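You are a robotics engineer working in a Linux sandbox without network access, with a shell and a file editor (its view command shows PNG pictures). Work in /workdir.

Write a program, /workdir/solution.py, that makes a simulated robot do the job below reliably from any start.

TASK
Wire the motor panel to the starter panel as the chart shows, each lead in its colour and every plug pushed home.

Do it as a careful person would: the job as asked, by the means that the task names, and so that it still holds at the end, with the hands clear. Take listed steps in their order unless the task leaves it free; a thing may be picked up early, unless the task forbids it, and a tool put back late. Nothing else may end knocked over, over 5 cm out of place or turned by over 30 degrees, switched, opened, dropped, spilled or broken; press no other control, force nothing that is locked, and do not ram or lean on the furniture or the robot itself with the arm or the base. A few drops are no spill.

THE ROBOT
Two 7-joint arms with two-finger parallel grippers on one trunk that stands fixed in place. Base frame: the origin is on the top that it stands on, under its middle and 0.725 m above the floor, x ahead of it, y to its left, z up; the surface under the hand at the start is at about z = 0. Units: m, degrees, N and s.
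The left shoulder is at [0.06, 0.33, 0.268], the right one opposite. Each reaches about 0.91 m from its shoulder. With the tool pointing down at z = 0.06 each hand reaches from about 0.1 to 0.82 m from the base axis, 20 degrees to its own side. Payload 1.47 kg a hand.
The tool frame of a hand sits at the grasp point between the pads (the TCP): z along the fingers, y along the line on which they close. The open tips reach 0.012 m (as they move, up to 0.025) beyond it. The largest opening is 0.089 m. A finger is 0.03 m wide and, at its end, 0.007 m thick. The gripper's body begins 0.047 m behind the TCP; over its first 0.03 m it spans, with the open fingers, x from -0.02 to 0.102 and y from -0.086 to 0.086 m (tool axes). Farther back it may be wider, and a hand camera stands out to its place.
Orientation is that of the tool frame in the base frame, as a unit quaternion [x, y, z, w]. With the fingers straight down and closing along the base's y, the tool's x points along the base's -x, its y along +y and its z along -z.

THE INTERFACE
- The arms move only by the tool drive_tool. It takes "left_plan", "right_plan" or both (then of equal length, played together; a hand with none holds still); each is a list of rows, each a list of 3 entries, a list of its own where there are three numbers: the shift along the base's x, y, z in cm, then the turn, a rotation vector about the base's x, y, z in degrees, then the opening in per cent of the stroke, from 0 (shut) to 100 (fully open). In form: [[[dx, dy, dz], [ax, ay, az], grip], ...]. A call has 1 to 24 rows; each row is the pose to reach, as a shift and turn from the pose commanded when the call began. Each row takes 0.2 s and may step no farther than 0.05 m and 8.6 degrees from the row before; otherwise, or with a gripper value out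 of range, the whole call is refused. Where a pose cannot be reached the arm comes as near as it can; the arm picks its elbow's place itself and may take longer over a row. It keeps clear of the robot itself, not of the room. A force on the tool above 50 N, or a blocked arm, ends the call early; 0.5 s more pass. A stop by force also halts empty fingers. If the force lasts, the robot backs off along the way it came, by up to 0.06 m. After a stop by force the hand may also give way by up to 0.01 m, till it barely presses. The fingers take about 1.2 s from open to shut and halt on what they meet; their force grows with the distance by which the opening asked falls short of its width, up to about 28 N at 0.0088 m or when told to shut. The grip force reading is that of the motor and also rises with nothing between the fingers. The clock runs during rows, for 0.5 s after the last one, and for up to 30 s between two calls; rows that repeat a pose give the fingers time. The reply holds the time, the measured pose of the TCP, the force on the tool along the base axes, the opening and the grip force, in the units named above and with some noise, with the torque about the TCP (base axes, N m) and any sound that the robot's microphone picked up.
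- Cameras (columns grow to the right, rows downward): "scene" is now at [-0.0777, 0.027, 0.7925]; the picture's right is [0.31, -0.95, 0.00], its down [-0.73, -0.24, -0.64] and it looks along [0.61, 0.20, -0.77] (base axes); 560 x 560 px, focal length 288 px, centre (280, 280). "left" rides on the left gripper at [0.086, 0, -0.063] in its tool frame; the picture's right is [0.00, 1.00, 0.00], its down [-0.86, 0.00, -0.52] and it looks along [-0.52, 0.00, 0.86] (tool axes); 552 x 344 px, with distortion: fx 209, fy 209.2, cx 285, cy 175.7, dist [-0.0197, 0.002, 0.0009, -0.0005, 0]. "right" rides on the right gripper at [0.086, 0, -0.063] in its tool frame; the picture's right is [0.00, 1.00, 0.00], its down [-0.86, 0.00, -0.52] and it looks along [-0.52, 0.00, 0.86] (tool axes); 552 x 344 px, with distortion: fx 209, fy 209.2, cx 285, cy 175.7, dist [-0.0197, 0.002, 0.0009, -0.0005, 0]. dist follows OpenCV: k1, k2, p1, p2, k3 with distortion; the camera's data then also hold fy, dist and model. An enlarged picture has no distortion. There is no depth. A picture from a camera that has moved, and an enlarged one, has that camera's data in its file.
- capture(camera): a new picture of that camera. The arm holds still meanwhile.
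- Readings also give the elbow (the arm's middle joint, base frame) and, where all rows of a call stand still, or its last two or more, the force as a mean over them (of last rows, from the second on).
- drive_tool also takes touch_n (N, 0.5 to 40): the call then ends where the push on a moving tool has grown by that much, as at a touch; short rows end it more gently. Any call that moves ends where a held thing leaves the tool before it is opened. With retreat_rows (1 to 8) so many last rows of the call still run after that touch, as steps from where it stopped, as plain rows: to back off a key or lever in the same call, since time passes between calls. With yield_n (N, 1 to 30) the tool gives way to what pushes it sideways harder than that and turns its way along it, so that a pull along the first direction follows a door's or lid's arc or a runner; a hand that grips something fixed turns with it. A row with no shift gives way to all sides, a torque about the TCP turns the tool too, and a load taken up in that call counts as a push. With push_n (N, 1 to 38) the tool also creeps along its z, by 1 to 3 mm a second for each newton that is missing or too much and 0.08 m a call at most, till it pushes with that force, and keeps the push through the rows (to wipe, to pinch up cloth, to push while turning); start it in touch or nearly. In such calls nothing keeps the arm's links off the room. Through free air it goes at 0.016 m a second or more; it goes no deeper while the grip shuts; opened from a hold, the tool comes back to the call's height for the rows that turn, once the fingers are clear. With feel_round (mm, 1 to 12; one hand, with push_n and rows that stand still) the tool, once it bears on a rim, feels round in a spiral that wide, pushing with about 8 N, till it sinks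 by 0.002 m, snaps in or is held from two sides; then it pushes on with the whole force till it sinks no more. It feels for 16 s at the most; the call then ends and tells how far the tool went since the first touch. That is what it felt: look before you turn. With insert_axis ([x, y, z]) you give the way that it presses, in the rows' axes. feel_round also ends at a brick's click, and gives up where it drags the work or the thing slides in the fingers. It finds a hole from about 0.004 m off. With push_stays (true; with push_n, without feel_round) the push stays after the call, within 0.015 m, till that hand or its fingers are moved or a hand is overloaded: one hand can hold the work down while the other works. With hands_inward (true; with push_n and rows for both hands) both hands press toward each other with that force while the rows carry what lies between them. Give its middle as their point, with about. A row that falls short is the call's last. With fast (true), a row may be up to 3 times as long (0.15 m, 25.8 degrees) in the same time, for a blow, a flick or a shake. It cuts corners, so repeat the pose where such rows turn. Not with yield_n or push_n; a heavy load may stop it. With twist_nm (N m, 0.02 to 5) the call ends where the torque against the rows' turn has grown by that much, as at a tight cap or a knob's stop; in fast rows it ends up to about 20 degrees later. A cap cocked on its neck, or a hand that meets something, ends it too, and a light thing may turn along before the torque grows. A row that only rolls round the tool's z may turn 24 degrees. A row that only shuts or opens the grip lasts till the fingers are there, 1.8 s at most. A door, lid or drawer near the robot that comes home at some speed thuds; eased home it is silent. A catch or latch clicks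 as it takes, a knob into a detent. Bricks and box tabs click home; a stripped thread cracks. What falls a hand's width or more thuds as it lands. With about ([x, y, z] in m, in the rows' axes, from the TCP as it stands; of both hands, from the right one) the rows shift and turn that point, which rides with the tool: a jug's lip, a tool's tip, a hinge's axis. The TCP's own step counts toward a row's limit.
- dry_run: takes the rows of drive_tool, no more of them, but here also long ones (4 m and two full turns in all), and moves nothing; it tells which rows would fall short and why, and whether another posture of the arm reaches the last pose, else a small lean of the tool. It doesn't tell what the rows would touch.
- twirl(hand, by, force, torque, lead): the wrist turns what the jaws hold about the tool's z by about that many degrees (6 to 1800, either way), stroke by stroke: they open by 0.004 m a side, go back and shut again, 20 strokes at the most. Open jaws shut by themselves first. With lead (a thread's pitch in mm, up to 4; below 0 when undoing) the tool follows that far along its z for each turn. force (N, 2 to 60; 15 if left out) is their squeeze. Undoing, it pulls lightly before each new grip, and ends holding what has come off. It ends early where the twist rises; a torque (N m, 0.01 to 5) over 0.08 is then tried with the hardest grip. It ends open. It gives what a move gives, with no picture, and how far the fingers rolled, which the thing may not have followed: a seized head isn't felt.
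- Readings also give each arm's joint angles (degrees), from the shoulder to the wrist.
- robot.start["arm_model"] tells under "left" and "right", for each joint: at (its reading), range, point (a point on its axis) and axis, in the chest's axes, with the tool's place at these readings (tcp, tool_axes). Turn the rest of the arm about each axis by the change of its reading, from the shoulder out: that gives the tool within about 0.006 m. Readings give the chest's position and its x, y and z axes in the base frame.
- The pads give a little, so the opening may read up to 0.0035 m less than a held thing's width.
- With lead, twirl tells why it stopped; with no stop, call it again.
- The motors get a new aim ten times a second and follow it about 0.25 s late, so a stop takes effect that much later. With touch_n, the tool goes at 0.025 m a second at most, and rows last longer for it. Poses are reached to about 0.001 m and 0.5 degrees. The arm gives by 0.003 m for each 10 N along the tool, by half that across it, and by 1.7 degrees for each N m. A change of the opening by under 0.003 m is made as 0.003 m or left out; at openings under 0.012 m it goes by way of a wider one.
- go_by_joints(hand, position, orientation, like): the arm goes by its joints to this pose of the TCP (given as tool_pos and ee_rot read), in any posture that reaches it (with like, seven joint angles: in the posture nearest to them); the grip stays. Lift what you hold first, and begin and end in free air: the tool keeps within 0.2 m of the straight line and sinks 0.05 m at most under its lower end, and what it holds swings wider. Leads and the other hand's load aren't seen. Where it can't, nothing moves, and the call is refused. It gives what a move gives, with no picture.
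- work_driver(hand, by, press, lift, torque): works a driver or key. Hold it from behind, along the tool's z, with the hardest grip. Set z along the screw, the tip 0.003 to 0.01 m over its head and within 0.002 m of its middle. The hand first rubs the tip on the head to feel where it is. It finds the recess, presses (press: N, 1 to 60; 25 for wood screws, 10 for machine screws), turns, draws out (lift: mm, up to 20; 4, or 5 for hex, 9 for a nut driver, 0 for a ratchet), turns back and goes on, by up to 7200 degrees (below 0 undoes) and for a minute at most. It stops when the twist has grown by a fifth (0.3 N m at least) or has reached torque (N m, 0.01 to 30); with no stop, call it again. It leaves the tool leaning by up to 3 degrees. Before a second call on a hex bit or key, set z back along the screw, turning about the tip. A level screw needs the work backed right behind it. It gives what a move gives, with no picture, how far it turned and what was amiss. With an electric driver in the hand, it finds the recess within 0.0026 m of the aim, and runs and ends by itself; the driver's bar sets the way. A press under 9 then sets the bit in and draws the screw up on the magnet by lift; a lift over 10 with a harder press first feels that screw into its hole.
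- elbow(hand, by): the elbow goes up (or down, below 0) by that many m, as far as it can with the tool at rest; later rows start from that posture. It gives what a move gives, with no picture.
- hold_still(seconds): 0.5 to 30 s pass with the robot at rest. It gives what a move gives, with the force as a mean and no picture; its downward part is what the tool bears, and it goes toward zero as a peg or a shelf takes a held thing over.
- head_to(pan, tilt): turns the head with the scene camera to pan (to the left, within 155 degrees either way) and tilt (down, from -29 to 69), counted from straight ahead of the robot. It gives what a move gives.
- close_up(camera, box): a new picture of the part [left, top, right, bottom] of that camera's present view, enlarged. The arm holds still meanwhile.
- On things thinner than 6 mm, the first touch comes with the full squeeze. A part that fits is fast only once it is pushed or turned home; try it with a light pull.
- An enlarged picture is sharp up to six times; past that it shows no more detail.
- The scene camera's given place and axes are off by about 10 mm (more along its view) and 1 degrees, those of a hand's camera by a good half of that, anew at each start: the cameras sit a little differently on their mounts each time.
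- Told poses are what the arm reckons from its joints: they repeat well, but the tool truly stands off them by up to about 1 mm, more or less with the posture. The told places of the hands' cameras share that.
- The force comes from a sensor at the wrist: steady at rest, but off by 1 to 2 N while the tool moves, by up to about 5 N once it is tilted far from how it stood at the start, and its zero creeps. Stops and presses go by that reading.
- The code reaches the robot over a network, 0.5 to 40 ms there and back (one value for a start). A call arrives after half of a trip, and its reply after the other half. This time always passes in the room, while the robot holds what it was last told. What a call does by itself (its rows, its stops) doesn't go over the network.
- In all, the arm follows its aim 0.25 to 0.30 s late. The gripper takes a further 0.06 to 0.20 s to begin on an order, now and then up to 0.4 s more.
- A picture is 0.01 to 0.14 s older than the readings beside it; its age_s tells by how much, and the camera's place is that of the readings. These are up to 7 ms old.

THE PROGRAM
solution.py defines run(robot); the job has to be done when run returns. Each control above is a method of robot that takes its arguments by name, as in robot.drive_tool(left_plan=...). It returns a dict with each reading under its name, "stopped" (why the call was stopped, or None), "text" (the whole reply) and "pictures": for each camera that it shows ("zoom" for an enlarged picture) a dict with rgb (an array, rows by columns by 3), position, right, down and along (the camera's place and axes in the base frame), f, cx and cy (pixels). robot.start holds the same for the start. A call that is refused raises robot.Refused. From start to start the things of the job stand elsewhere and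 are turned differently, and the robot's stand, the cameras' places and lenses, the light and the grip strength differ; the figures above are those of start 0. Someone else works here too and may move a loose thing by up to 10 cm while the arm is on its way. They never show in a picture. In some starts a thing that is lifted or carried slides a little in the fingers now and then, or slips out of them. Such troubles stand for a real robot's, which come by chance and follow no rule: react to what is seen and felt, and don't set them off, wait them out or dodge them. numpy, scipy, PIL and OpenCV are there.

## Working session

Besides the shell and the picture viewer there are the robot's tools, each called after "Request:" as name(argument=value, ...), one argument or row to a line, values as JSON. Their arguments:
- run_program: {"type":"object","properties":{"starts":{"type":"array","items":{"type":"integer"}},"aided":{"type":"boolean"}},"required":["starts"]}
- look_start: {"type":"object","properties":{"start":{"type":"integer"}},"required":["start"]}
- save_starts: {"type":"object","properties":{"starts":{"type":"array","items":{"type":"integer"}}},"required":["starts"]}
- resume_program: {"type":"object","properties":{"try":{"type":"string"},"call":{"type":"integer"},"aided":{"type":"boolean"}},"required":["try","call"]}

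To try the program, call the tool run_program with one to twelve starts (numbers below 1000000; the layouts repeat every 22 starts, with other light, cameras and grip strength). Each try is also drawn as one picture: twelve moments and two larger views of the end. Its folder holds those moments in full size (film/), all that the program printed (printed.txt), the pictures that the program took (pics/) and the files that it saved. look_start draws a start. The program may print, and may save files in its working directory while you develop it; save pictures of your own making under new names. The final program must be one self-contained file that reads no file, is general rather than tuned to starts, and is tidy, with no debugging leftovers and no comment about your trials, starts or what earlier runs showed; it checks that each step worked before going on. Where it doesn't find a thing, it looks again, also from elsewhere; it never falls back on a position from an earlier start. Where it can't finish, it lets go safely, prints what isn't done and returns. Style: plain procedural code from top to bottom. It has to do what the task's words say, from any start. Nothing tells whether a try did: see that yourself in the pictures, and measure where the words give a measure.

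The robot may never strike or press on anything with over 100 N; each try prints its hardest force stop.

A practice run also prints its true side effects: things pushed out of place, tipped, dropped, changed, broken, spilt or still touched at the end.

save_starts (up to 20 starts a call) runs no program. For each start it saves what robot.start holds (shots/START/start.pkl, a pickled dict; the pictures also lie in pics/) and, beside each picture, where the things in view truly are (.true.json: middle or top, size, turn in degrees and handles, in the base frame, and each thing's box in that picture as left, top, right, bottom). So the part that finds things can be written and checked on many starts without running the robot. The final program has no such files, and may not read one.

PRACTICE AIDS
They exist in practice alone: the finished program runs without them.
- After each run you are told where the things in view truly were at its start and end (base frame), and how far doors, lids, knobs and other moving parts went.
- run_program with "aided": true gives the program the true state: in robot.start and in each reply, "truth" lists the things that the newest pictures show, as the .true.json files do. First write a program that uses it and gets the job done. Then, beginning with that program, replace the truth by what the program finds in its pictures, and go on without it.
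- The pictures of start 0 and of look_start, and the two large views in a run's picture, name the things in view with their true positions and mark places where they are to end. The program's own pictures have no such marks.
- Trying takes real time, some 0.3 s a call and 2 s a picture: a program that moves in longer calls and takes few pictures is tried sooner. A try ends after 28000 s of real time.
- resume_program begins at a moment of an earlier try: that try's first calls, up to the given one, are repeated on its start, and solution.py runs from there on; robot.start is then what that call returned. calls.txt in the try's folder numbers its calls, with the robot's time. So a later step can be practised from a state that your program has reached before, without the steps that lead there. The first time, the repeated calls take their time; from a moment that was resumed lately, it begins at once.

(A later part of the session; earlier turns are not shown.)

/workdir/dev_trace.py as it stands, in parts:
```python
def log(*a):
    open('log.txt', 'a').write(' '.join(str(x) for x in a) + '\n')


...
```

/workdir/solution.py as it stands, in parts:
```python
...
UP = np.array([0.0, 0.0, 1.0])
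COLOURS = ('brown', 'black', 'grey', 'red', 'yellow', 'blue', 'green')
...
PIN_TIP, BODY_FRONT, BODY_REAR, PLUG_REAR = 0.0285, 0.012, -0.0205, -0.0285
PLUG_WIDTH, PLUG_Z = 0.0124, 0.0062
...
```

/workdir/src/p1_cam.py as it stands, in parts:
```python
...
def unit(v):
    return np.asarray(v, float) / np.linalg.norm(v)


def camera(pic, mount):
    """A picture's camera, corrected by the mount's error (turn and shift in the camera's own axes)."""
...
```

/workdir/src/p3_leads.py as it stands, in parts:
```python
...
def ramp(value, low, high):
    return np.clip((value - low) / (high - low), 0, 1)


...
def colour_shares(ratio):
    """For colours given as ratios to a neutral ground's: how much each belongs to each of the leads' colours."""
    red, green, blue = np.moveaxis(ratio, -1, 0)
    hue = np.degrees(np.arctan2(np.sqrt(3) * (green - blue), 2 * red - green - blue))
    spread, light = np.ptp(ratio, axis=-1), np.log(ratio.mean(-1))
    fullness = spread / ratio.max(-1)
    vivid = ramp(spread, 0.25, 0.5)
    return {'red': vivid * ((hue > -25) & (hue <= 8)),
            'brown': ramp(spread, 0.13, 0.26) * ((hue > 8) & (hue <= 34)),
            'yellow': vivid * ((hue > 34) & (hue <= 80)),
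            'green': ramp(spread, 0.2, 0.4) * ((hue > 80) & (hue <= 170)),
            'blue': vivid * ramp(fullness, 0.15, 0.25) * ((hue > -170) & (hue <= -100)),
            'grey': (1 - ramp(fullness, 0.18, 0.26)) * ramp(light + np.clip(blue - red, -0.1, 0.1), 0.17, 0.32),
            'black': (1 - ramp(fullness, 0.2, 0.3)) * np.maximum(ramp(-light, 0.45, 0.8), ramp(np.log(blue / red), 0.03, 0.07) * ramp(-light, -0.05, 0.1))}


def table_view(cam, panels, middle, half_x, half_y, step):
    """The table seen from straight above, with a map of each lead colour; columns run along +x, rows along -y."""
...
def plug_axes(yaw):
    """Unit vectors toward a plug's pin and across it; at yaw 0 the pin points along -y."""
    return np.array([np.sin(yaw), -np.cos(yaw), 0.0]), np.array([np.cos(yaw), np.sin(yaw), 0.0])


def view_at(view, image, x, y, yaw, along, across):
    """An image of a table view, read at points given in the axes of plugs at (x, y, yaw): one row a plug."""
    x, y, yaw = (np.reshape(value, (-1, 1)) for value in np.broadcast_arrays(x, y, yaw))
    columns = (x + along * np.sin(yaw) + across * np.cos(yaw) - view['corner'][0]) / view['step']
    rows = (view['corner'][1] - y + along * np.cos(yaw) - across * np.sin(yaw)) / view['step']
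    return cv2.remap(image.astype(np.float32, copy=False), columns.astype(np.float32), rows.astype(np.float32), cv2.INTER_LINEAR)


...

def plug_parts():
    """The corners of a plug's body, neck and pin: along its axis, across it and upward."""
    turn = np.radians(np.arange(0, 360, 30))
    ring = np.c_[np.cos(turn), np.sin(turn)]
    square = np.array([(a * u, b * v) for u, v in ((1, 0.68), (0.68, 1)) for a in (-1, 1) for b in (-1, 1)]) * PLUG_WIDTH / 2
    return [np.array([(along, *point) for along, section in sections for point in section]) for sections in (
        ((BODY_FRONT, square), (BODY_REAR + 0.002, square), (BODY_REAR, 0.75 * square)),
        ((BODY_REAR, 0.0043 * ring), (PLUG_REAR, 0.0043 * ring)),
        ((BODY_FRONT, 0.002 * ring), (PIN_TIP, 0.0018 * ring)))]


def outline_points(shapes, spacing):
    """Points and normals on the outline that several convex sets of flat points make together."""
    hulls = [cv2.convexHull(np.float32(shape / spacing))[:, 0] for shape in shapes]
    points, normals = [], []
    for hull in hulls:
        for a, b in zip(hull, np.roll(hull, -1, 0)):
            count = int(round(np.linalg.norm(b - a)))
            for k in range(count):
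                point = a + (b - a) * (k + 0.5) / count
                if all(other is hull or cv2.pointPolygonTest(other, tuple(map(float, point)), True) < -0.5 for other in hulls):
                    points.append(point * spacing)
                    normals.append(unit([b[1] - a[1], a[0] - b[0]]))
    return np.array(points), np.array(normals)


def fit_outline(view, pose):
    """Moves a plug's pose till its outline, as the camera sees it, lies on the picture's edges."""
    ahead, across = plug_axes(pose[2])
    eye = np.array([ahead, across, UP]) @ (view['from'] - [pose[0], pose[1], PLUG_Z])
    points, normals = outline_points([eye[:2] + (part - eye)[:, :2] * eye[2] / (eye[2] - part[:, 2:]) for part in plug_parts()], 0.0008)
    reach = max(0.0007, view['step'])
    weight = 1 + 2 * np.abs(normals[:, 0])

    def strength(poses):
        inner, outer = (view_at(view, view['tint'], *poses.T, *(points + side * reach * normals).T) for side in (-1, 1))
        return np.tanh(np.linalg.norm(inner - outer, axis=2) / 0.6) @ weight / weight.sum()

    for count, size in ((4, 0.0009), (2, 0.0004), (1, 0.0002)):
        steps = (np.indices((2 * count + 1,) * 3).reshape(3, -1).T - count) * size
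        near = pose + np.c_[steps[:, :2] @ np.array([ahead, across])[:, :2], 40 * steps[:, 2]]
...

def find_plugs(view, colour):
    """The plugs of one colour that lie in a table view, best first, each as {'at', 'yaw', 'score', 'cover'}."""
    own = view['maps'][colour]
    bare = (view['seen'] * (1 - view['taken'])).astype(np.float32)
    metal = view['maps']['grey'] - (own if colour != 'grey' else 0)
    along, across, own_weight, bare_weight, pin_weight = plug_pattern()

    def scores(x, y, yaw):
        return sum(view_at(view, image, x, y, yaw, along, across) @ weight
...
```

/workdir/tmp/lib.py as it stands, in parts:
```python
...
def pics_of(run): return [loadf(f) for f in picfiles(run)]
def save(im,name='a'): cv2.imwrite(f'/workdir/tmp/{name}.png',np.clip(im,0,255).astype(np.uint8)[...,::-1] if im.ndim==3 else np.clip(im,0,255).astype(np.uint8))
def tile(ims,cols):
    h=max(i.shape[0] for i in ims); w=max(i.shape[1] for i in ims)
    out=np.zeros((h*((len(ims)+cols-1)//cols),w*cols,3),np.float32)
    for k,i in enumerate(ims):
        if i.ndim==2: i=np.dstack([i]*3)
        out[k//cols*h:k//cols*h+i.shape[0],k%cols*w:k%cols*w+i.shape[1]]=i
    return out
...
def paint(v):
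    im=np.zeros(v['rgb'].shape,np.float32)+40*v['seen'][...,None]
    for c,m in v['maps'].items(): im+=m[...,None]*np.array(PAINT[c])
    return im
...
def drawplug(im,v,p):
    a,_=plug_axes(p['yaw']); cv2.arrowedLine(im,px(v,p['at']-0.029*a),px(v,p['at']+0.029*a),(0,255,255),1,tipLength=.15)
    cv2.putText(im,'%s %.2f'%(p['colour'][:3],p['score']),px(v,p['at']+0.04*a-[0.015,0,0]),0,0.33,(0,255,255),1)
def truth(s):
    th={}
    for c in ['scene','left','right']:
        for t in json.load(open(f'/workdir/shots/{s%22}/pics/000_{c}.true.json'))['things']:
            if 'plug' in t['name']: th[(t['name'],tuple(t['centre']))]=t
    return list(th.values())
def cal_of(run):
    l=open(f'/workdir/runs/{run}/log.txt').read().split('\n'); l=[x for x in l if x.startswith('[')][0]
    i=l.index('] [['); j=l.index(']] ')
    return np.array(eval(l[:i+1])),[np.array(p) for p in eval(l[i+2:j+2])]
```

View /workdir/tmp/a.png

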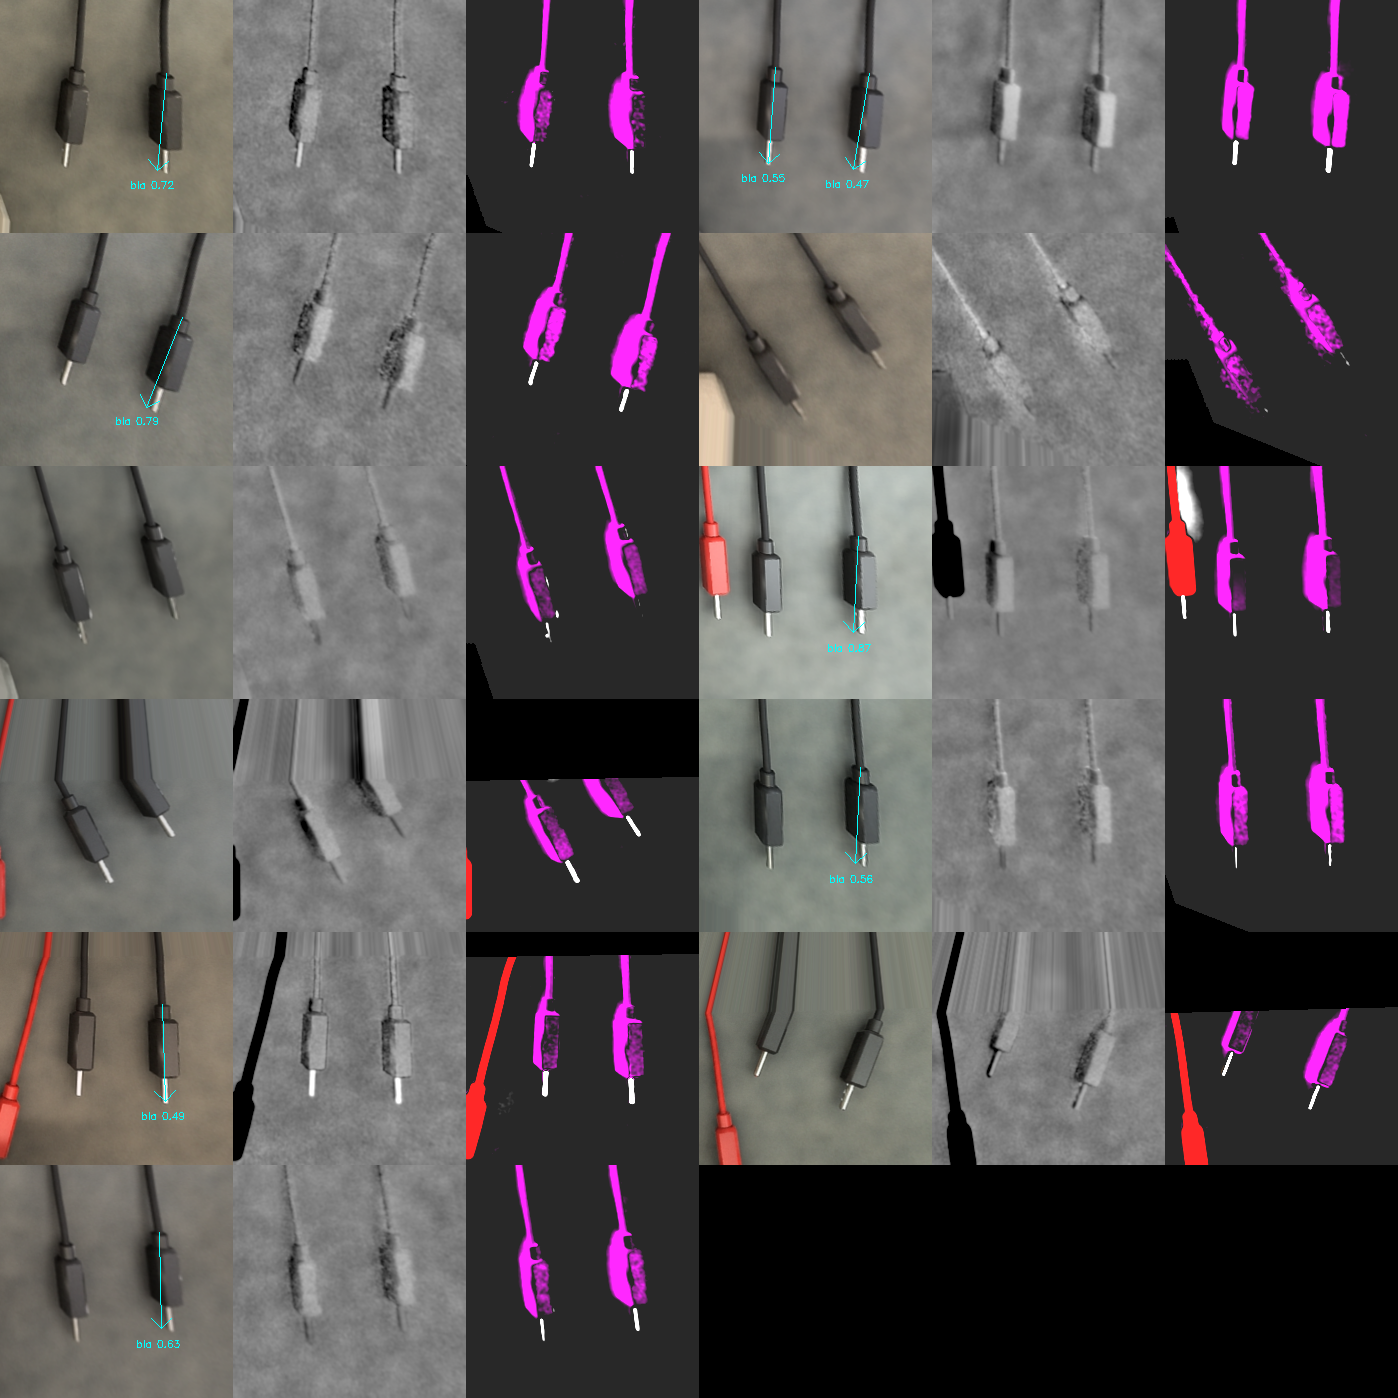

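```bash
cd /workdir; python - <<'E'
s=open('src/p3_leads.py').read()
s=s.replace("""(1 - ramp(fullness, 0.2, 0.3)) * np.maximum(ramp(-light, 0.45, 0.8), ramp(np.log(blue / red), 0.03, 0.07) * ramp(-light, -0.05, 0.1))}""",
"""(1 - ramp(spread, 0.13, 0.22)) * ramp(2 * np.clip(np.log(blue / red), 0, 0.1) - light, 0.2, 0.5)}""")
a=s.index('def plug_parts'); b=s.index('def find_plugs')
s=s[:a]+'''def plug_parts():
    """The corners of a plug's body, neck, pin and top face: along its axis, across it and upward."""
    turn = np.radians(np.arange(0, 360, 30))
    ring = np.c_[np.cos(turn), np.sin(turn)]
    square = np.array([(a * u, b * v) for u, v in ((1, 0.68), (0.68, 1)) for a in (-1, 1) for b in (-1, 1)]) * PLUG_WIDTH / 2
    return [np.array([(along, *point) for along, section in sections for point in section]) for sections in (
        ((BODY_FRONT, square), (BODY_REAR + 0.002, square), (BODY_REAR, 0.75 * square)),
        ((BODY_REAR, 0.0043 * ring), (PLUG_REAR, 0.0043 * ring)),
        ((BODY_FRONT, 0.002 * ring), (PIN_TIP, 0.0018 * ring)),
        ((BODY_FRONT, square[5::2]), (BODY_REAR + 0.002, square[5::2])))]


def plug_edges(eye, spacing=0.0008):
    """Points on the edges that a plug shows from a place, their normals, and the number of each point's edge."""
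    hulls = [cv2.convexHull(np.float32(eye[:2] + (part - eye)[:, :2] * eye[2] / (eye[2] - part[:, 2:])) / spacing)[:, 0]
             for part in plug_parts()]
    edges = []
    for n, hull in enumerate(hulls):
        for a, b in zip(hull, np.roll(hull, -1, 0)):
            count, normal = int(round(np.linalg.norm(b - a))), unit([b[1] - a[1], a[0] - b[0]])
            for k in range(count):
                point = a + (b - a) * (k + 0.5) / count
                if n == 3 or all(cv2.pointPolygonTest(other, point.tolist(), True) < -0.5 for other in hulls[:3] if other is not hull):
                    edges.append([*(point * spacing), *normal, 4 * n + round(np.arctan2(*normal) / (np.pi / 2)) % 4])
    edges = np.array(edges)
    return edges[:, :2], edges[:, 2:4], edges[:, 4]


def fit_outline(view, pose):
    """Moves a plug's pose (x, y, yaw) till the edges that it shows to the camera lie on the picture's edges."""
    ahead, across = plug_axes(pose[2])
    points, normals, numbers = plug_edges(np.array([ahead, across, UP]) @ (view['from'] - [pose[0], pose[1], PLUG_Z]))
    member = (numbers[:, None] == np.unique(numbers)).astype(np.float32)
    reach, weight = max(0.0007, view['step']), np.sqrt(member.sum(0))

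    def strength(poses):
        inner, outer = (view_at(view, view['tint'], *poses.T, *(points + side * reach * normals).T) for side in (-1, 1))
        steps = np.linalg.norm(np.swapaxes(inner - outer, 1, 2) @ (member / member.sum(0)), axis=1)
        return np.sqrt(steps) @ weight / weight.sum()

    for count, size in ((6, 0.0008), (2, 0.0004), (1, 0.0002)):
        steps = (np.indices((2 * count + 1,) * 3).reshape(3, -1).T - count) * size
        near = pose + np.c_[steps[:, :2] @ np.array([ahead, across])[:, :2], 40 * steps[:, 2]]
        values = strength(near)
        pose = near[values.argmax()]
    return pose, values.max()


'''+s[b:]
open('src/p3_leads.py','w').write(s)
E
cd tmp; cat > t12.py <<'E'
from lib import *
import time
ims=[]
for s in range(11):
  P=pics_of(f'011_start{s}'); m,p=cal_of(f'011_start{s}')
  for k,st in ((14,.0004),(13,.001)):
    T=[t for t in truth(s) if 'black' in t['name']]
    c=np.mean([t['centre'] for t in T],0)
    v=table_view(camera(P[k],m),p,c,0.07,0.07,st)
    a=v['rgb'].copy(); b=paint(v)
    t0=time.time(); out=''
    for q in find_plugs(v,'black'):
        drawplug(a,v,q)
        tt=min(T,key=lambda t:np.linalg.norm(np.array(t['centre'][:2])-q['at'][:2]))
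        out+=' | %s %5.1f s%.2f l%.2f e%.2f'%((1000*(q['at'][:2]-tt['centre'][:2])).round(1),(np.degrees(q['yaw'])-tt['yaw'])%360-180,q['score'],q['lead'],q['edge'])
    print(s,k,round(time.time()-t0,2),out)
    ims+= [cv2.resize(x,(200,200),interpolation=cv2.INTER_AREA) for x in (a,b)]
save(tile(ims,8))
E
python t12.py
```

```text
0 14 1.79  | [-9.5  5.9] -10.5 s0.67 l0.32 e0.49 | [-11.6   4.9]  -8.2 s0.60 l0.27 e0.51
0 13 1.57  | [-9.5  2.1]  -0.3 s0.80 l0.32 e0.62 | [-0.6 -1.4]  -3.4 s0.76 l0.30 e0.68
1 14 1.81  | [-0.2 -1. ]  -5.3 s0.61 l0.25 e0.57 | [-0.6 -0.7]  -4.9 s0.56 l0.20 e0.56
1 13 1.79  | [-8.9  2. ]  -0.7 s0.74 l0.24 e0.58 | [-9.9  1.2]  -1.6 s0.72 l0.29 e0.60
2 14 1.7  | [-6.1  5.9]   0.7 s0.76 l0.34 e0.52 | [13.2 66.7] -168.2 s0.57 l0.54 e0.40 | [-8.3  6.4]  -1.7 s0.54 l0.21 e0.55
2 13 1.39  | [-7.3  2.8]   0.8 s0.83 l0.36 e0.61 | [ 2.5 -0. ]  -3.3 s0.76 l0.29 e0.64
3 14 1.52  | [ 0.1 -0.1]   1.4 s0.84 l0.47 e0.51 | [ 0.4 -0.2]   1.8 s0.76 l0.27 e0.58
3 13 1.32  | [ 0.5 -0.9]  -3.3 s0.73 l0.41 e0.59 | [-10.3   0.9] -10.8 s0.58 l0.30 e0.53
4 14 1.61  | [-0.6  0.2]  -3.9 s0.72 l0.32 e0.57 | [-0.5 -0. ]   0.7 s0.55 l0.23 e0.56
4 13 1.51  | [-0.6  0.7]  -4.3 s0.83 l0.35 e0.64 | [-1.1  0. ]  -4.8 s0.80 l0.38 e0.60
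5 14 1.79  | [-2.8 -2.1]  -4.2 s0.79 l0.36 e0.65 | [-3.1 -1.5]  -4.3 s0.66 l0.23 e0.60 | [-12.8  57.7] -178.4 s0.64 l0.46 e0.53
5 13 1.51  | [-12.1  -1.3]  -0.2 s0.78 l0.26 e0.67 | [-14.6  -0.3]  -3.9 s0.70 l0.28 e0.66
6 14 1.4  | [-0.8 -1.6]   4.9 s0.62 l0.13 e0.56 | [-0.8 -0.9]  -4.4 s0.58 l0.06 e0.55
6 13 1.34  | [-10.1  -2.4]  -1.1 s0.78 l0.44 e0.56 | [-8.  -3.2]  -4.9 s0.71 l0.26 e0.54
7 14 1.53  | [-0.3  0.3]   1.0 s0.56 l0.26 e0.70 | [-11.7  10.8]  -5.0 s0.51 l0.44 e0.53
7 13 1.82  | [-1.1 -0.7]  -3.8 s0.71 l0.36 e0.75 | [-1.3 -0.9]  -4.2 s0.64 l0.31 e0.72
8 14 1.7  | [1.8 0.6]  -4.3 s0.78 l0.28 e0.60 | [-0.9 38.6] 178.5 s0.47 l0.01 e0.50
8 13 1.79  | [-3.3 -1.2]  -1.0 s0.77 l0.38 e0.70 | [-3.8 -0.6]  -1.1 s0.72 l0.31 e0.75
9 14 1.52  | [-9.   2.8]   0.6 s0.75 l0.03 e0.56 | [ 2.7 31.3] -175.7 s0.72 l0.14 e0.49
9 13 1.47  | [-0.3  0.3]  -1.0 s0.81 l0.35 e0.70 | [-0.9  0.8]  -3.4 s0.69 l0.38 e0.67
10 14 1.6  | [-9.9  1.9]  -1.1 s0.65 l0.27 e0.50 | [-1.1 -2. ]  -3.9 s0.59 l0.24 e0.55 | [-13.5  48.6] 174.5 s0.48 l0.46 e0.42
10 13 1.52  | [-11.2  -1.2]  -0.1 s0.81 l0.42 e0.55 | [-11.2  -2.2]  -1.0 s0.77 l0.39 e0.58
```

View /workdir/tmp/a.png

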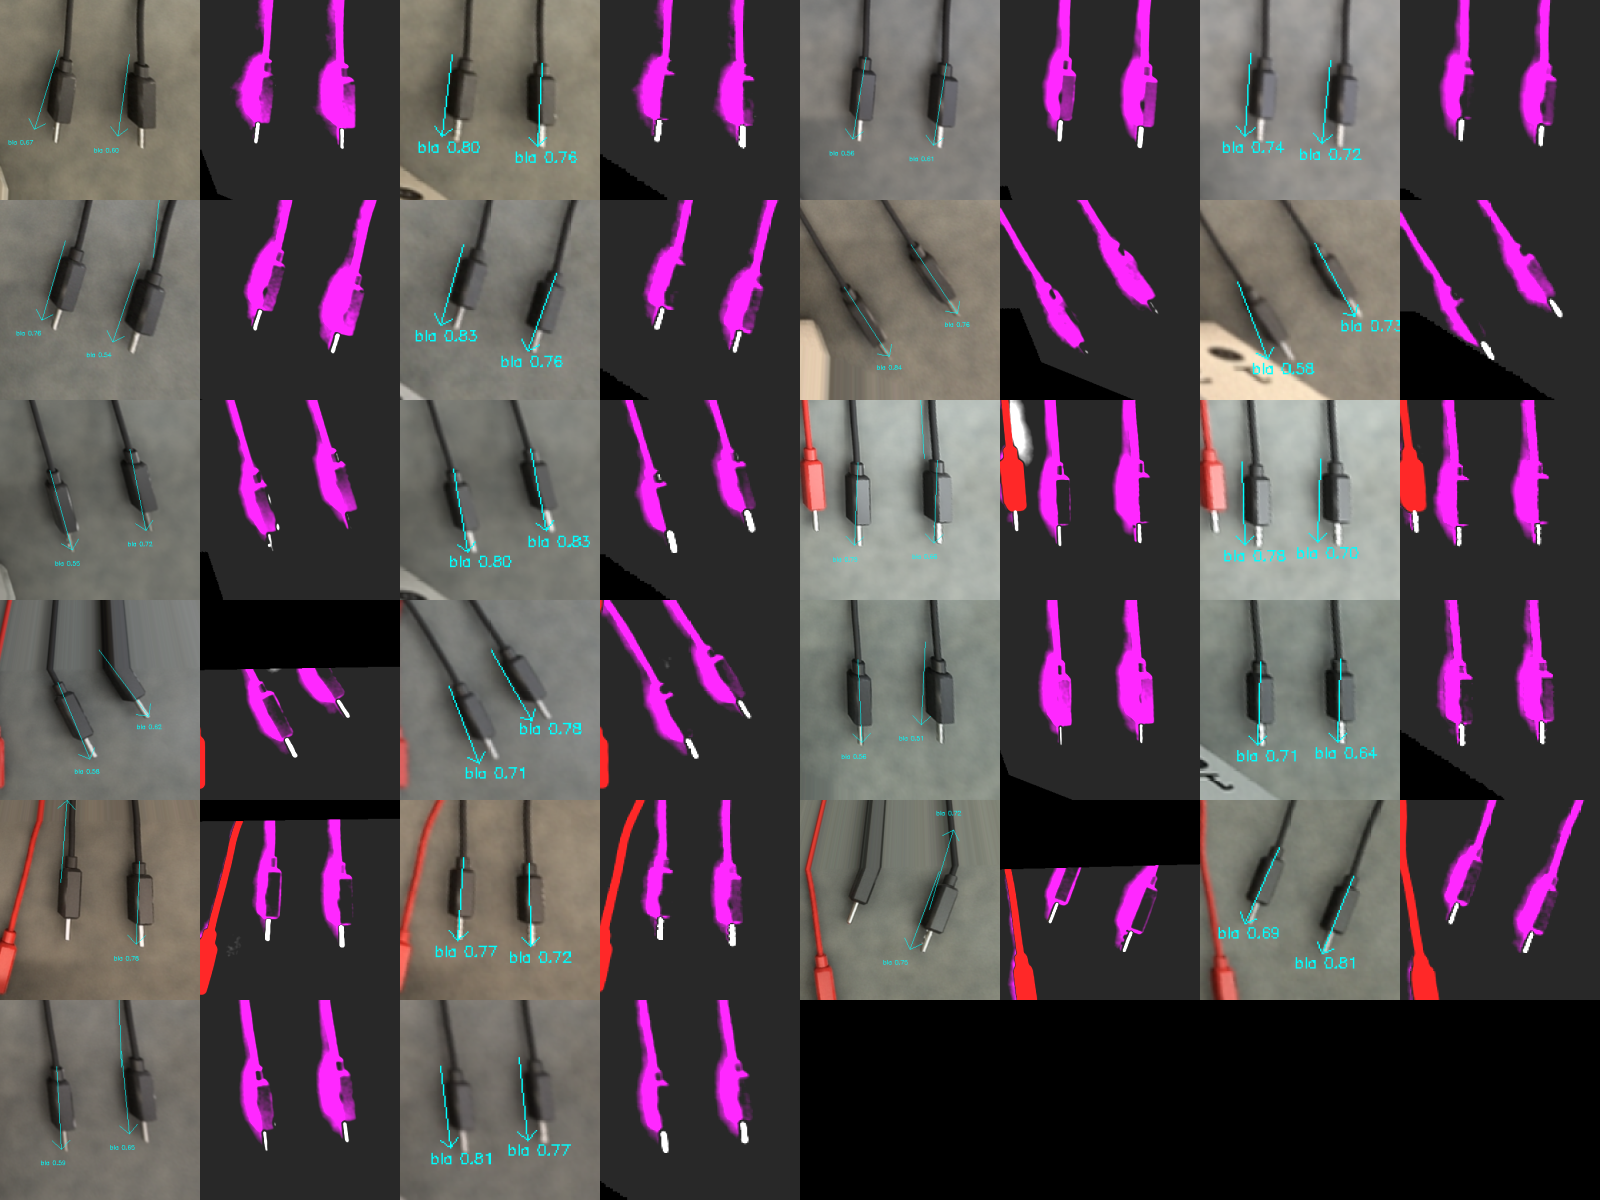

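```bash
cd /workdir; cp src/p3_leads.py tmp/p3_old.py; python - <<'E'
s=open('src/p3_leads.py').read()
a=s.index('def view_at')
s=s[:a]+'''def view_at(view, image, points):
    """An image of a table view, read at these points; zero outside it."""
    pixels = ((np.asarray(points)[..., :2] - view['corner'][:2]) * [1, -1] / view['step']).astype(np.float32)
    return cv2.remap(image.astype(np.float32), pixels.reshape(-1, 1, 2), None, cv2.INTER_LINEAR).reshape(pixels.shape[:-1])


def plug_parts():
    """The corners of a plug's cord, neck, body, pin and top face: along its axis, across it and upward."""
    turn = np.radians(np.arange(0, 360, 30))
    ring = np.c_[np.cos(turn), np.sin(turn)]
    square = np.array([(a * u, b * v) for u, v in ((1, 0.68), (0.68, 1)) for a in (-1, 1) for b in (-1, 1)]) * PLUG_WIDTH / 2
    return [np.array([(along, *point) for along, section in sections for point in section]) for sections in (
        ((PLUG_REAR - 0.018, 0.0022 * ring), (PLUG_REAR, 0.0022 * ring)),
        ((PLUG_REAR, 0.0043 * ring), (BODY_REAR, 0.0043 * ring)),
        ((BODY_REAR, 0.75 * square), (BODY_REAR + 0.002, square), (BODY_FRONT, square)),
        ((BODY_FRONT, 0.002 * ring), (PIN_TIP, 0.0018 * ring)),
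        ((BODY_REAR + 0.002, square[5::2]), (BODY_FRONT, square[5::2])))]


def plug_picture(view, at, yaw, parts, shades):
    """How a plug would look in a table view if it lay there, with its parts in these shades."""
    half, eye = int(0.052 / view['step']), view['from'] - at
    axes = np.array([*plug_axes(yaw), UP])
    canvas = np.zeros((4 * half + 2, 4 * half + 2), np.float32)
    for n in (0, 1, 2, 3, 4) if eye @ axes[0] > 0 else (3, 2, 1, 0, 4):
        corners = parts[n] @ axes
        flat = eye[:2] + (corners - eye)[:, :2] * eye[2] / (eye[2] - corners[:, 2:])
        pixels = 2 * (half + 0.25 + flat * [1, -1] / view['step'])
        cv2.fillConvexPoly(canvas, cv2.convexHull(np.int32(16 * pixels)), shades[n], shift=4)
    return cv2.resize(canvas, None, fx=0.5, fy=0.5, interpolation=cv2.INTER_AREA)


def find_plugs(view, colour, yaws=range(0, 360, 10)):
    """The plugs of one colour in a table view, best first; a score near 1 is a full match."""
    maps, step, parts = view['maps'], view['step'], plug_parts()
    if colour == 'black':
        others = np.minimum(sum(maps[name] for name in COLOURS if name not in ('black', 'grey')), 1)
        image, shades = np.clip(-view['tint'].mean(2), -0.5, 1) * view['seen'] * (1 - others), (0.8, 0.6, 0.9, -0.5, 0.3)
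    elif colour == 'grey':
        image, shades = maps[colour], (1, 1, 0.6, 0.8, 1)
    else:
        image, shades = maps[colour] - 0.5 * maps['grey'], (1, 1, 1, -0.4, 1)
    border = int(0.052 / step) + int(0.018 / step)
    image = np.pad(image.astype(np.float32), border)
    thick, plugs = cv2.GaussianBlur(maps[colour], (0, 0), 0.004 / step), []
    for _ in range(8):
        _, most, _, (column, row) = cv2.minMaxLoc(thick)
        if most < 0.45:
            break
        cv2.circle(thick, (column, row), int(0.014 / step), 0, -1)
        patch = image[row:row + 2 * border + 1, column:column + 2 * border + 1]
        spot = view['corner'] + np.array([column, -row, 0]) * step

        def match(yaw):
            picture = plug_picture(view, spot, np.radians(yaw), parts, shades)
            pattern = picture - cv2.GaussianBlur(picture, (0, 0), 0.004 / step)
            fits = cv2.matchTemplate(patch, pattern, cv2.TM_CCORR) / (pattern * picture).sum()
            _, score, _, place = cv2.minMaxLoc(fits)
            return score, yaw, spot + np.r_[(np.array(place) - len(fits) // 2) * [step, -step], 0]

        coarse = max(map(match, yaws), key=lambda fit: fit[0])[1]
        score, yaw, at = max(map(match, coarse + np.arange(-6, 7, 1.5)), key=lambda fit: fit[0])
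        plugs.append({'colour': colour, 'at': at, 'yaw': (np.radians(yaw) + np.pi) % (2 * np.pi) - np.pi, 'score': score})
    kept = []
    for plug in sorted(plugs, key=lambda plug: -plug['score']):
        if all(not same_plug(plug, other) for other in kept):
            kept.append(plug)
    return kept


def same_plug(plug, other):
    ahead, across = plug_axes(other['yaw'])
    return abs((plug['at'] - other['at']) @ ahead) < 0.04 and abs((plug['at'] - other['at']) @ across) < 0.011
'''
open('src/p3_leads.py','w').write(s)
E
cd tmp; sed -i "s/ s%.2f l%.2f e%.2f'/ s%.2f'/; s/,q\['lead'\],q\['edge'\]//" t12.py; python t12.py
```

```text
0 14 4.27  | [ 0.4 -1.3]   1.5 s0.62 | [-0.4 -0.3]   0.0 s0.59 | [ 1.6 59.1] 173.0 s0.38
0 13 1.01  | [-0.  -1.5]   0.0 s0.75 | [-0.  -0.5]   1.5 s0.71 | [ 1.  59.5] 174.5 s0.40 | [ 8.  55.5] 174.0 s0.38
1 14 3.75  | [ 0.8 -0.4]   1.0 s0.66 | [ 1.2 -0.4]   1.0 s0.62 | [ 6.4 59.2] 172.5 s0.42
1 13 0.93  | [ 1. -1.]   2.5 s0.66 | [1. 0.]   2.5 s0.65
2 14 3.44  | [2.1 0.8]   1.5 s0.65 | [3.1 0. ]   2.5 s0.62 | [20.7 65.6] -178.5 s0.41
2 13 0.79  | [2.5 0. ]   2.5 s0.69 | [3.5 0. ]   2.5 s0.69 | [21.5 66. ] -180.0 s0.43 | [17.5 49. ] 173.0 s0.38
3 14 3.33  | [-0.7  0.6]   1.0 s0.47 | [-1.3  0.6]  -0.5 s0.34 | [-35.3  64.6] 172.5 s0.24
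3 13 0.85  | [ 1.5 -1. ]   2.5 s0.61 | [ 0.5 -1. ]   1.0 s0.52 | [-19.5  37. ] 168.0 s0.34 | [-34.5  62. ] 172.5 s0.34
4 14 3.43  | [-0.2  1.4]   0.5 s0.59 | [-0.6  1.4]   0.5 s0.46 | [-9.8 49. ] 168.0 s0.39
4 13 0.67  | [0. 1.]   2.0 s0.70 | [0. 1.]   2.0 s0.66 | [-9. 45.] 168.0 s0.36
5 14 4.15  | [-1.6 -1.5]   1.0 s0.66 | [-2.4 -0.9]   1.0 s0.62 | [-3.6 57.5] 175.0 s0.43
5 13 1.01  | [-3.  -2.5]   1.0 s0.72 | [-3.  -2.5]   1.0 s0.70
6 14 3.18  | [ 0.3 -0.5]   1.5 s0.56 | [-0.7 -1.5]   5.0 s0.36
6 13 1.04  | [-0.5 -0.5]   1.0 s0.66 | [-0.5  0.5]   1.5 s0.63 | [-27.5  47.5] 169.5 s0.40
7 14 4.19  | [-1.2  0.2]   1.0 s0.64 | [-1.2  0.6]  -0.5 s0.62
7 13 1.01  | [-0.  0.]   1.0 s0.75 | [-1. -1.]   1.0 s0.70
8 14 3.78  | [3.1 0.1]   1.0 s0.68 | [ 2.5 -0.5]   0.0 s0.67
8 13 0.75  | [-3.5 -0.5]   1.5 s0.72 | [-3.5  0.5]   1.0 s0.72
9 14 1.51  | [-0.4  0.4]   1.0 s0.54 | [-0.4 -0.8]   1.0 s0.36
9 13 0.63  | [0. 0.]   2.5 s0.68 | [-0.  0.]   1.0 s0.68 | [27. 67.] 175.5 s0.42
10 14 2.92  | [-0.3 -1.5]   0.0 s0.59 | [-0.5 -1.3]   0.0 s0.58
10 13 0.66  | [-0.5 -3.5]   1.5 s0.64 | [-1.5 -2.5]   1.5 s0.63 | [-5.5 40.5] 171.5 s0.39
```

```bash
cd /workdir; python - <<'E'
s=open('src/p3_leads.py').read()
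old=s[s.index("        def match(yaw):"):s.index("    kept = []\n    for plug in sorted(plugs")]
new='''        def match(yaw):
            picture = plug_picture(view, spot, np.radians(yaw), parts, shades)
            pattern = detail(picture, step)
            _, fit, _, place = cv2.minMaxLoc(cv2.matchTemplate(patch, pattern, cv2.TM_CCORR) / np.linalg.norm(pattern))
            return fit, yaw, place, pattern, picture

        coarse = max(map(match, yaws), key=lambda fit: fit[0])[1]
        _, yaw, (left, top), pattern, picture = max(map(match, coarse + np.arange(-6, 7, 1.5)), key=lambda fit: fit[0])
        near = cv2.GaussianBlur(np.abs(picture), (0, 0), 0.002 / step) > 0.01
        seen = patch[top:top + len(pattern), left:left + len(pattern)][near]
        plugs.append({'colour': colour, 'at': spot + np.array([left - reach, reach - top, 0]) * step,
                      'yaw': (np.radians(yaw) + np.pi) % (2 * np.pi) - np.pi, 'amp': seen @ pattern[near] / (pattern[near] @ pattern[near]),
                      'score': seen @ unit(pattern[near]) / (np.linalg.norm(seen) + 1e-6)})
'''
s=s.replace(old,new)
s=s.replace("""    border = int(0.052 / step) + int(0.018 / step)
    image = np.pad(image.astype(np.float32), border)
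""","""    reach = int(0.018 / step)
    border = int(0.052 / step) + reach
    image = np.pad(detail(image.astype(np.float32), step), border)
""")
s=s.replace("def find_plugs(",'''def detail(image, step):
    """An image without its grain and without its broad shading."""
    return cv2.GaussianBlur(image, (0, 0), 0.0007 / step) - cv2.GaussianBlur(image, (0, 0), 0.007 / step)


def find_plugs(''')
open('src/p3_leads.py','w').write(s)
E
cd tmp; cat > t13.py <<'E'
from lib import *
import time
R={c:([],[]) for c in COLOURS}
t0=time.time()
for s in range(11):
  P=pics_of(f'011_start{s}'); m,p=cal_of(f'011_start{s}')
  T=truth(s)
  for k,x in ((12,.33),(13,.68)):
    v=table_view(camera(P[k],m),p,[x,.19],0.24,0.19,0.001)
    for c in COLOURS:
      TT=[t for t in T if t['name'].startswith(c) and abs(t['centre'][0]-x)<.21]
      F=find_plugs(v,c); used=set()
      for t in TT:
        g=[i for i,q in enumerate(F) if np.linalg.norm(np.array(t['centre'][:2])-q['at'][:2])<.012]
        if not g: print('miss',s,k,c,t['centre']); continue
        q=F[g[0]]; used.add(g[0]); dy=(np.degrees(q['yaw'])-t['yaw'])%360-180
        R[c][0].append((round(q['score'],2),round(q['amp'],2)))
        e=1000*(q['at'][:2]-t['centre'][:2])
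        if abs(dy)>6 or np.abs(e).max()>4.5 or q['score']<.7: print('off',s,k,c,t['centre'],e.round(1),round(dy),round(q['score'],2))
      R[c][1].extend((round(q['score'],2),round(q['amp'],2),s,*q['at'][:2].round(2).tolist()) for i,q in enumerate(F) if i not in used and abs(q['at'][0]-x)<.2)
print(time.time()-t0)
f=lambda L:' '.join('/'.join('%.2f'%z for z in x) for x in L)
for c in COLOURS: print(c,'true low',f(sorted(R[c][0])[:4]),'med',f(sorted(R[c][0])[len(R[c][0])//2:][:1]),'\n   false',f(sorted(R[c][1])[::-1][:4]))
E
python t13.py
```

```text
miss 2 12 yellow [0.195, 0.037, 0.006]
off 8 12 grey [0.345, 0.225, 0.006] [-1.  2.] 0 0.68
miss 9 12 yellow [0.176, 0.026, 0.006]
off 9 12 yellow [0.127, -0.002, 0.006] [-3.  8.] 0 0.64
miss 10 12 yellow [0.213, 0.051, 0.006]
89.11623573303223
brown true low 0.91/0.91 0.93/0.94 0.93/0.96 0.94/0.94 med 0.95/0.96 
   false 0.56/0.52/10.00/0.51/0.33 0.55/0.52/9.00/0.51/0.25 0.54/0.51/10.00/0.51/0.33 0.54/0.50/8.00/0.49/0.29
black true low 0.77/0.61 0.77/0.72 0.79/0.73 0.79/0.73 med 0.81/0.77 
   false 0.65/0.46/3.00/0.80/0.18 0.63/0.60/6.00/0.77/0.30 0.63/0.48/3.00/0.76/0.24 0.62/0.56/9.00/0.83/0.27
grey true low 0.68/0.66 0.76/0.82 0.77/0.81 0.77/0.83 med 0.82/0.91 
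   false 0.33/0.17/3.00/0.67/0.14 0.30/0.16/2.00/0.49/0.09 0.28/0.19/3.00/0.72/0.13 0.28/0.19/3.00/0.59/0.14
red true low 0.91/0.91 0.91/0.91 0.92/0.94 0.92/0.94 med 0.93/0.95 
   false 0.50/0.50/8.00/0.74/0.18 0.50/0.50/0.00/0.70/0.20 0.48/0.45/6.00/0.74/0.33 0.46/0.46/3.00/0.60/0.31
yellow true low 0.64/0.55 0.85/0.86 0.87/0.86 0.87/0.88 med 0.90/0.90 
   false 0.61/0.63/9.00/0.17/0.05 0.58/0.60/10.00/0.21/0.08 0.53/0.55/2.00/0.21/0.07 0.50/0.53/10.00/0.18/0.12
blue true low  med  
   false 0.95/0.98/10.00/0.62/0.15 0.95/0.98/2.00/0.58/0.18 0.95/0.97/7.00/0.57/0.17 0.95/0.95/5.00/0.59/0.19
green true low  med  
   false 0.96/0.98/1.00/0.42/0.21 0.95/0.99/4.00/0.41/0.14 0.95/0.99/2.00/0.43/0.13 0.95/0.98/10.00/0.37/0.16
```

```bash
cd /workdir; python - <<'E'
s=open('src/p3_leads.py').read()
s=s.replace(""" 'amp': seen @ pattern[near] / (pattern[near] @ pattern[near]),
""","\n")
s+='''

def passes_under(view, colour, other):
    """Whether a lead's cord runs up to another lead and comes out again on its far side."""
    own, size = view['maps'][colour], int(0.02 / view['step'])
    rows, columns = np.nonzero((view['maps'][other] > 0.8) & (cv2.dilate(own, np.ones((size, size), np.uint8)) > 0.8))
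    spots, hits = view['corner'][:2] + np.c_[columns, -rows][:2000] * view['step'], 0
    for turn in np.radians(np.arange(0, 180, 6)) if len(spots) else ():
        way = np.array([np.cos(turn), np.sin(turn)])
        for gap in (0.005, 0.009, 0.014):
            beyond, between = np.outer([-1, 1], gap + np.array([0, 0.003, 0.006, 0.009])).ravel(), np.linspace(-gap, gap, 9)
            hits += np.sum((view_at(view, own, spots[:, None] + beyond[:, None] * way).min(1) > 0.7)
                           & (view_at(view, view['taken'], spots[:, None] + between[:, None] * way).min(1) > 0.3))
    return hits
'''
open('src/p3_leads.py','w').write(s)
E
cd tmp; cat > t14.py <<'E'
from lib import *
import time
ims=[]
for s in range(11):
  P=pics_of(f'011_start{s}'); m,p=cal_of(f'011_start{s}')
  out=[]; t0=time.time()
  for k,x in ((12,.33),(13,.68)):
    v=table_view(camera(P[k],m),p,[x,.19],0.24,0.19,0.001)
    for c in COLOURS:
      for o in COLOURS:
        if c!=o:
          h=passes_under(v,c,o)
          if h: out.append(f'{c}<{o}:{h}')
    if (s,k) in ((0,12),(1,12),(1,13),(3,13),(4,12),(6,12),(6,13),(8,12),(8,13),(9,13),(10,12),(10,13)): ims.append(paint(v)*.5+v['rgb']*.6); cv2.putText(ims[-1],str(s),(5,20),0,.7,(0,255,255),2)
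  print(s,round(time.time()-t0,1),out)
save(tile(ims,3))
E
python t14.py
```

```text
0 3.4 ['black<grey:5', 'grey<green:36', 'green<black:3']
1 5.9 ['brown<blue:6', 'brown<black:1', 'brown<blue:32']
2 3.1 []
3 3.6 ['brown<red:46', 'brown<blue:4', 'red<brown:3', 'red<blue:3', 'blue<red:11']
4 3.7 ['black<yellow:2', 'yellow<grey:65', 'black<brown:11']
5 3.3 ['black<brown:13', 'yellow<black:2', 'brown<black:2']
6 3.7 ['yellow<black:2', 'yellow<grey:46', 'black<red:23', 'red<black:33']
7 3.3 ['yellow<black:3']
8 2.7 ['black<grey:5', 'grey<green:17']
9 1.8 ['black<grey:15']
10 3.1 []
```

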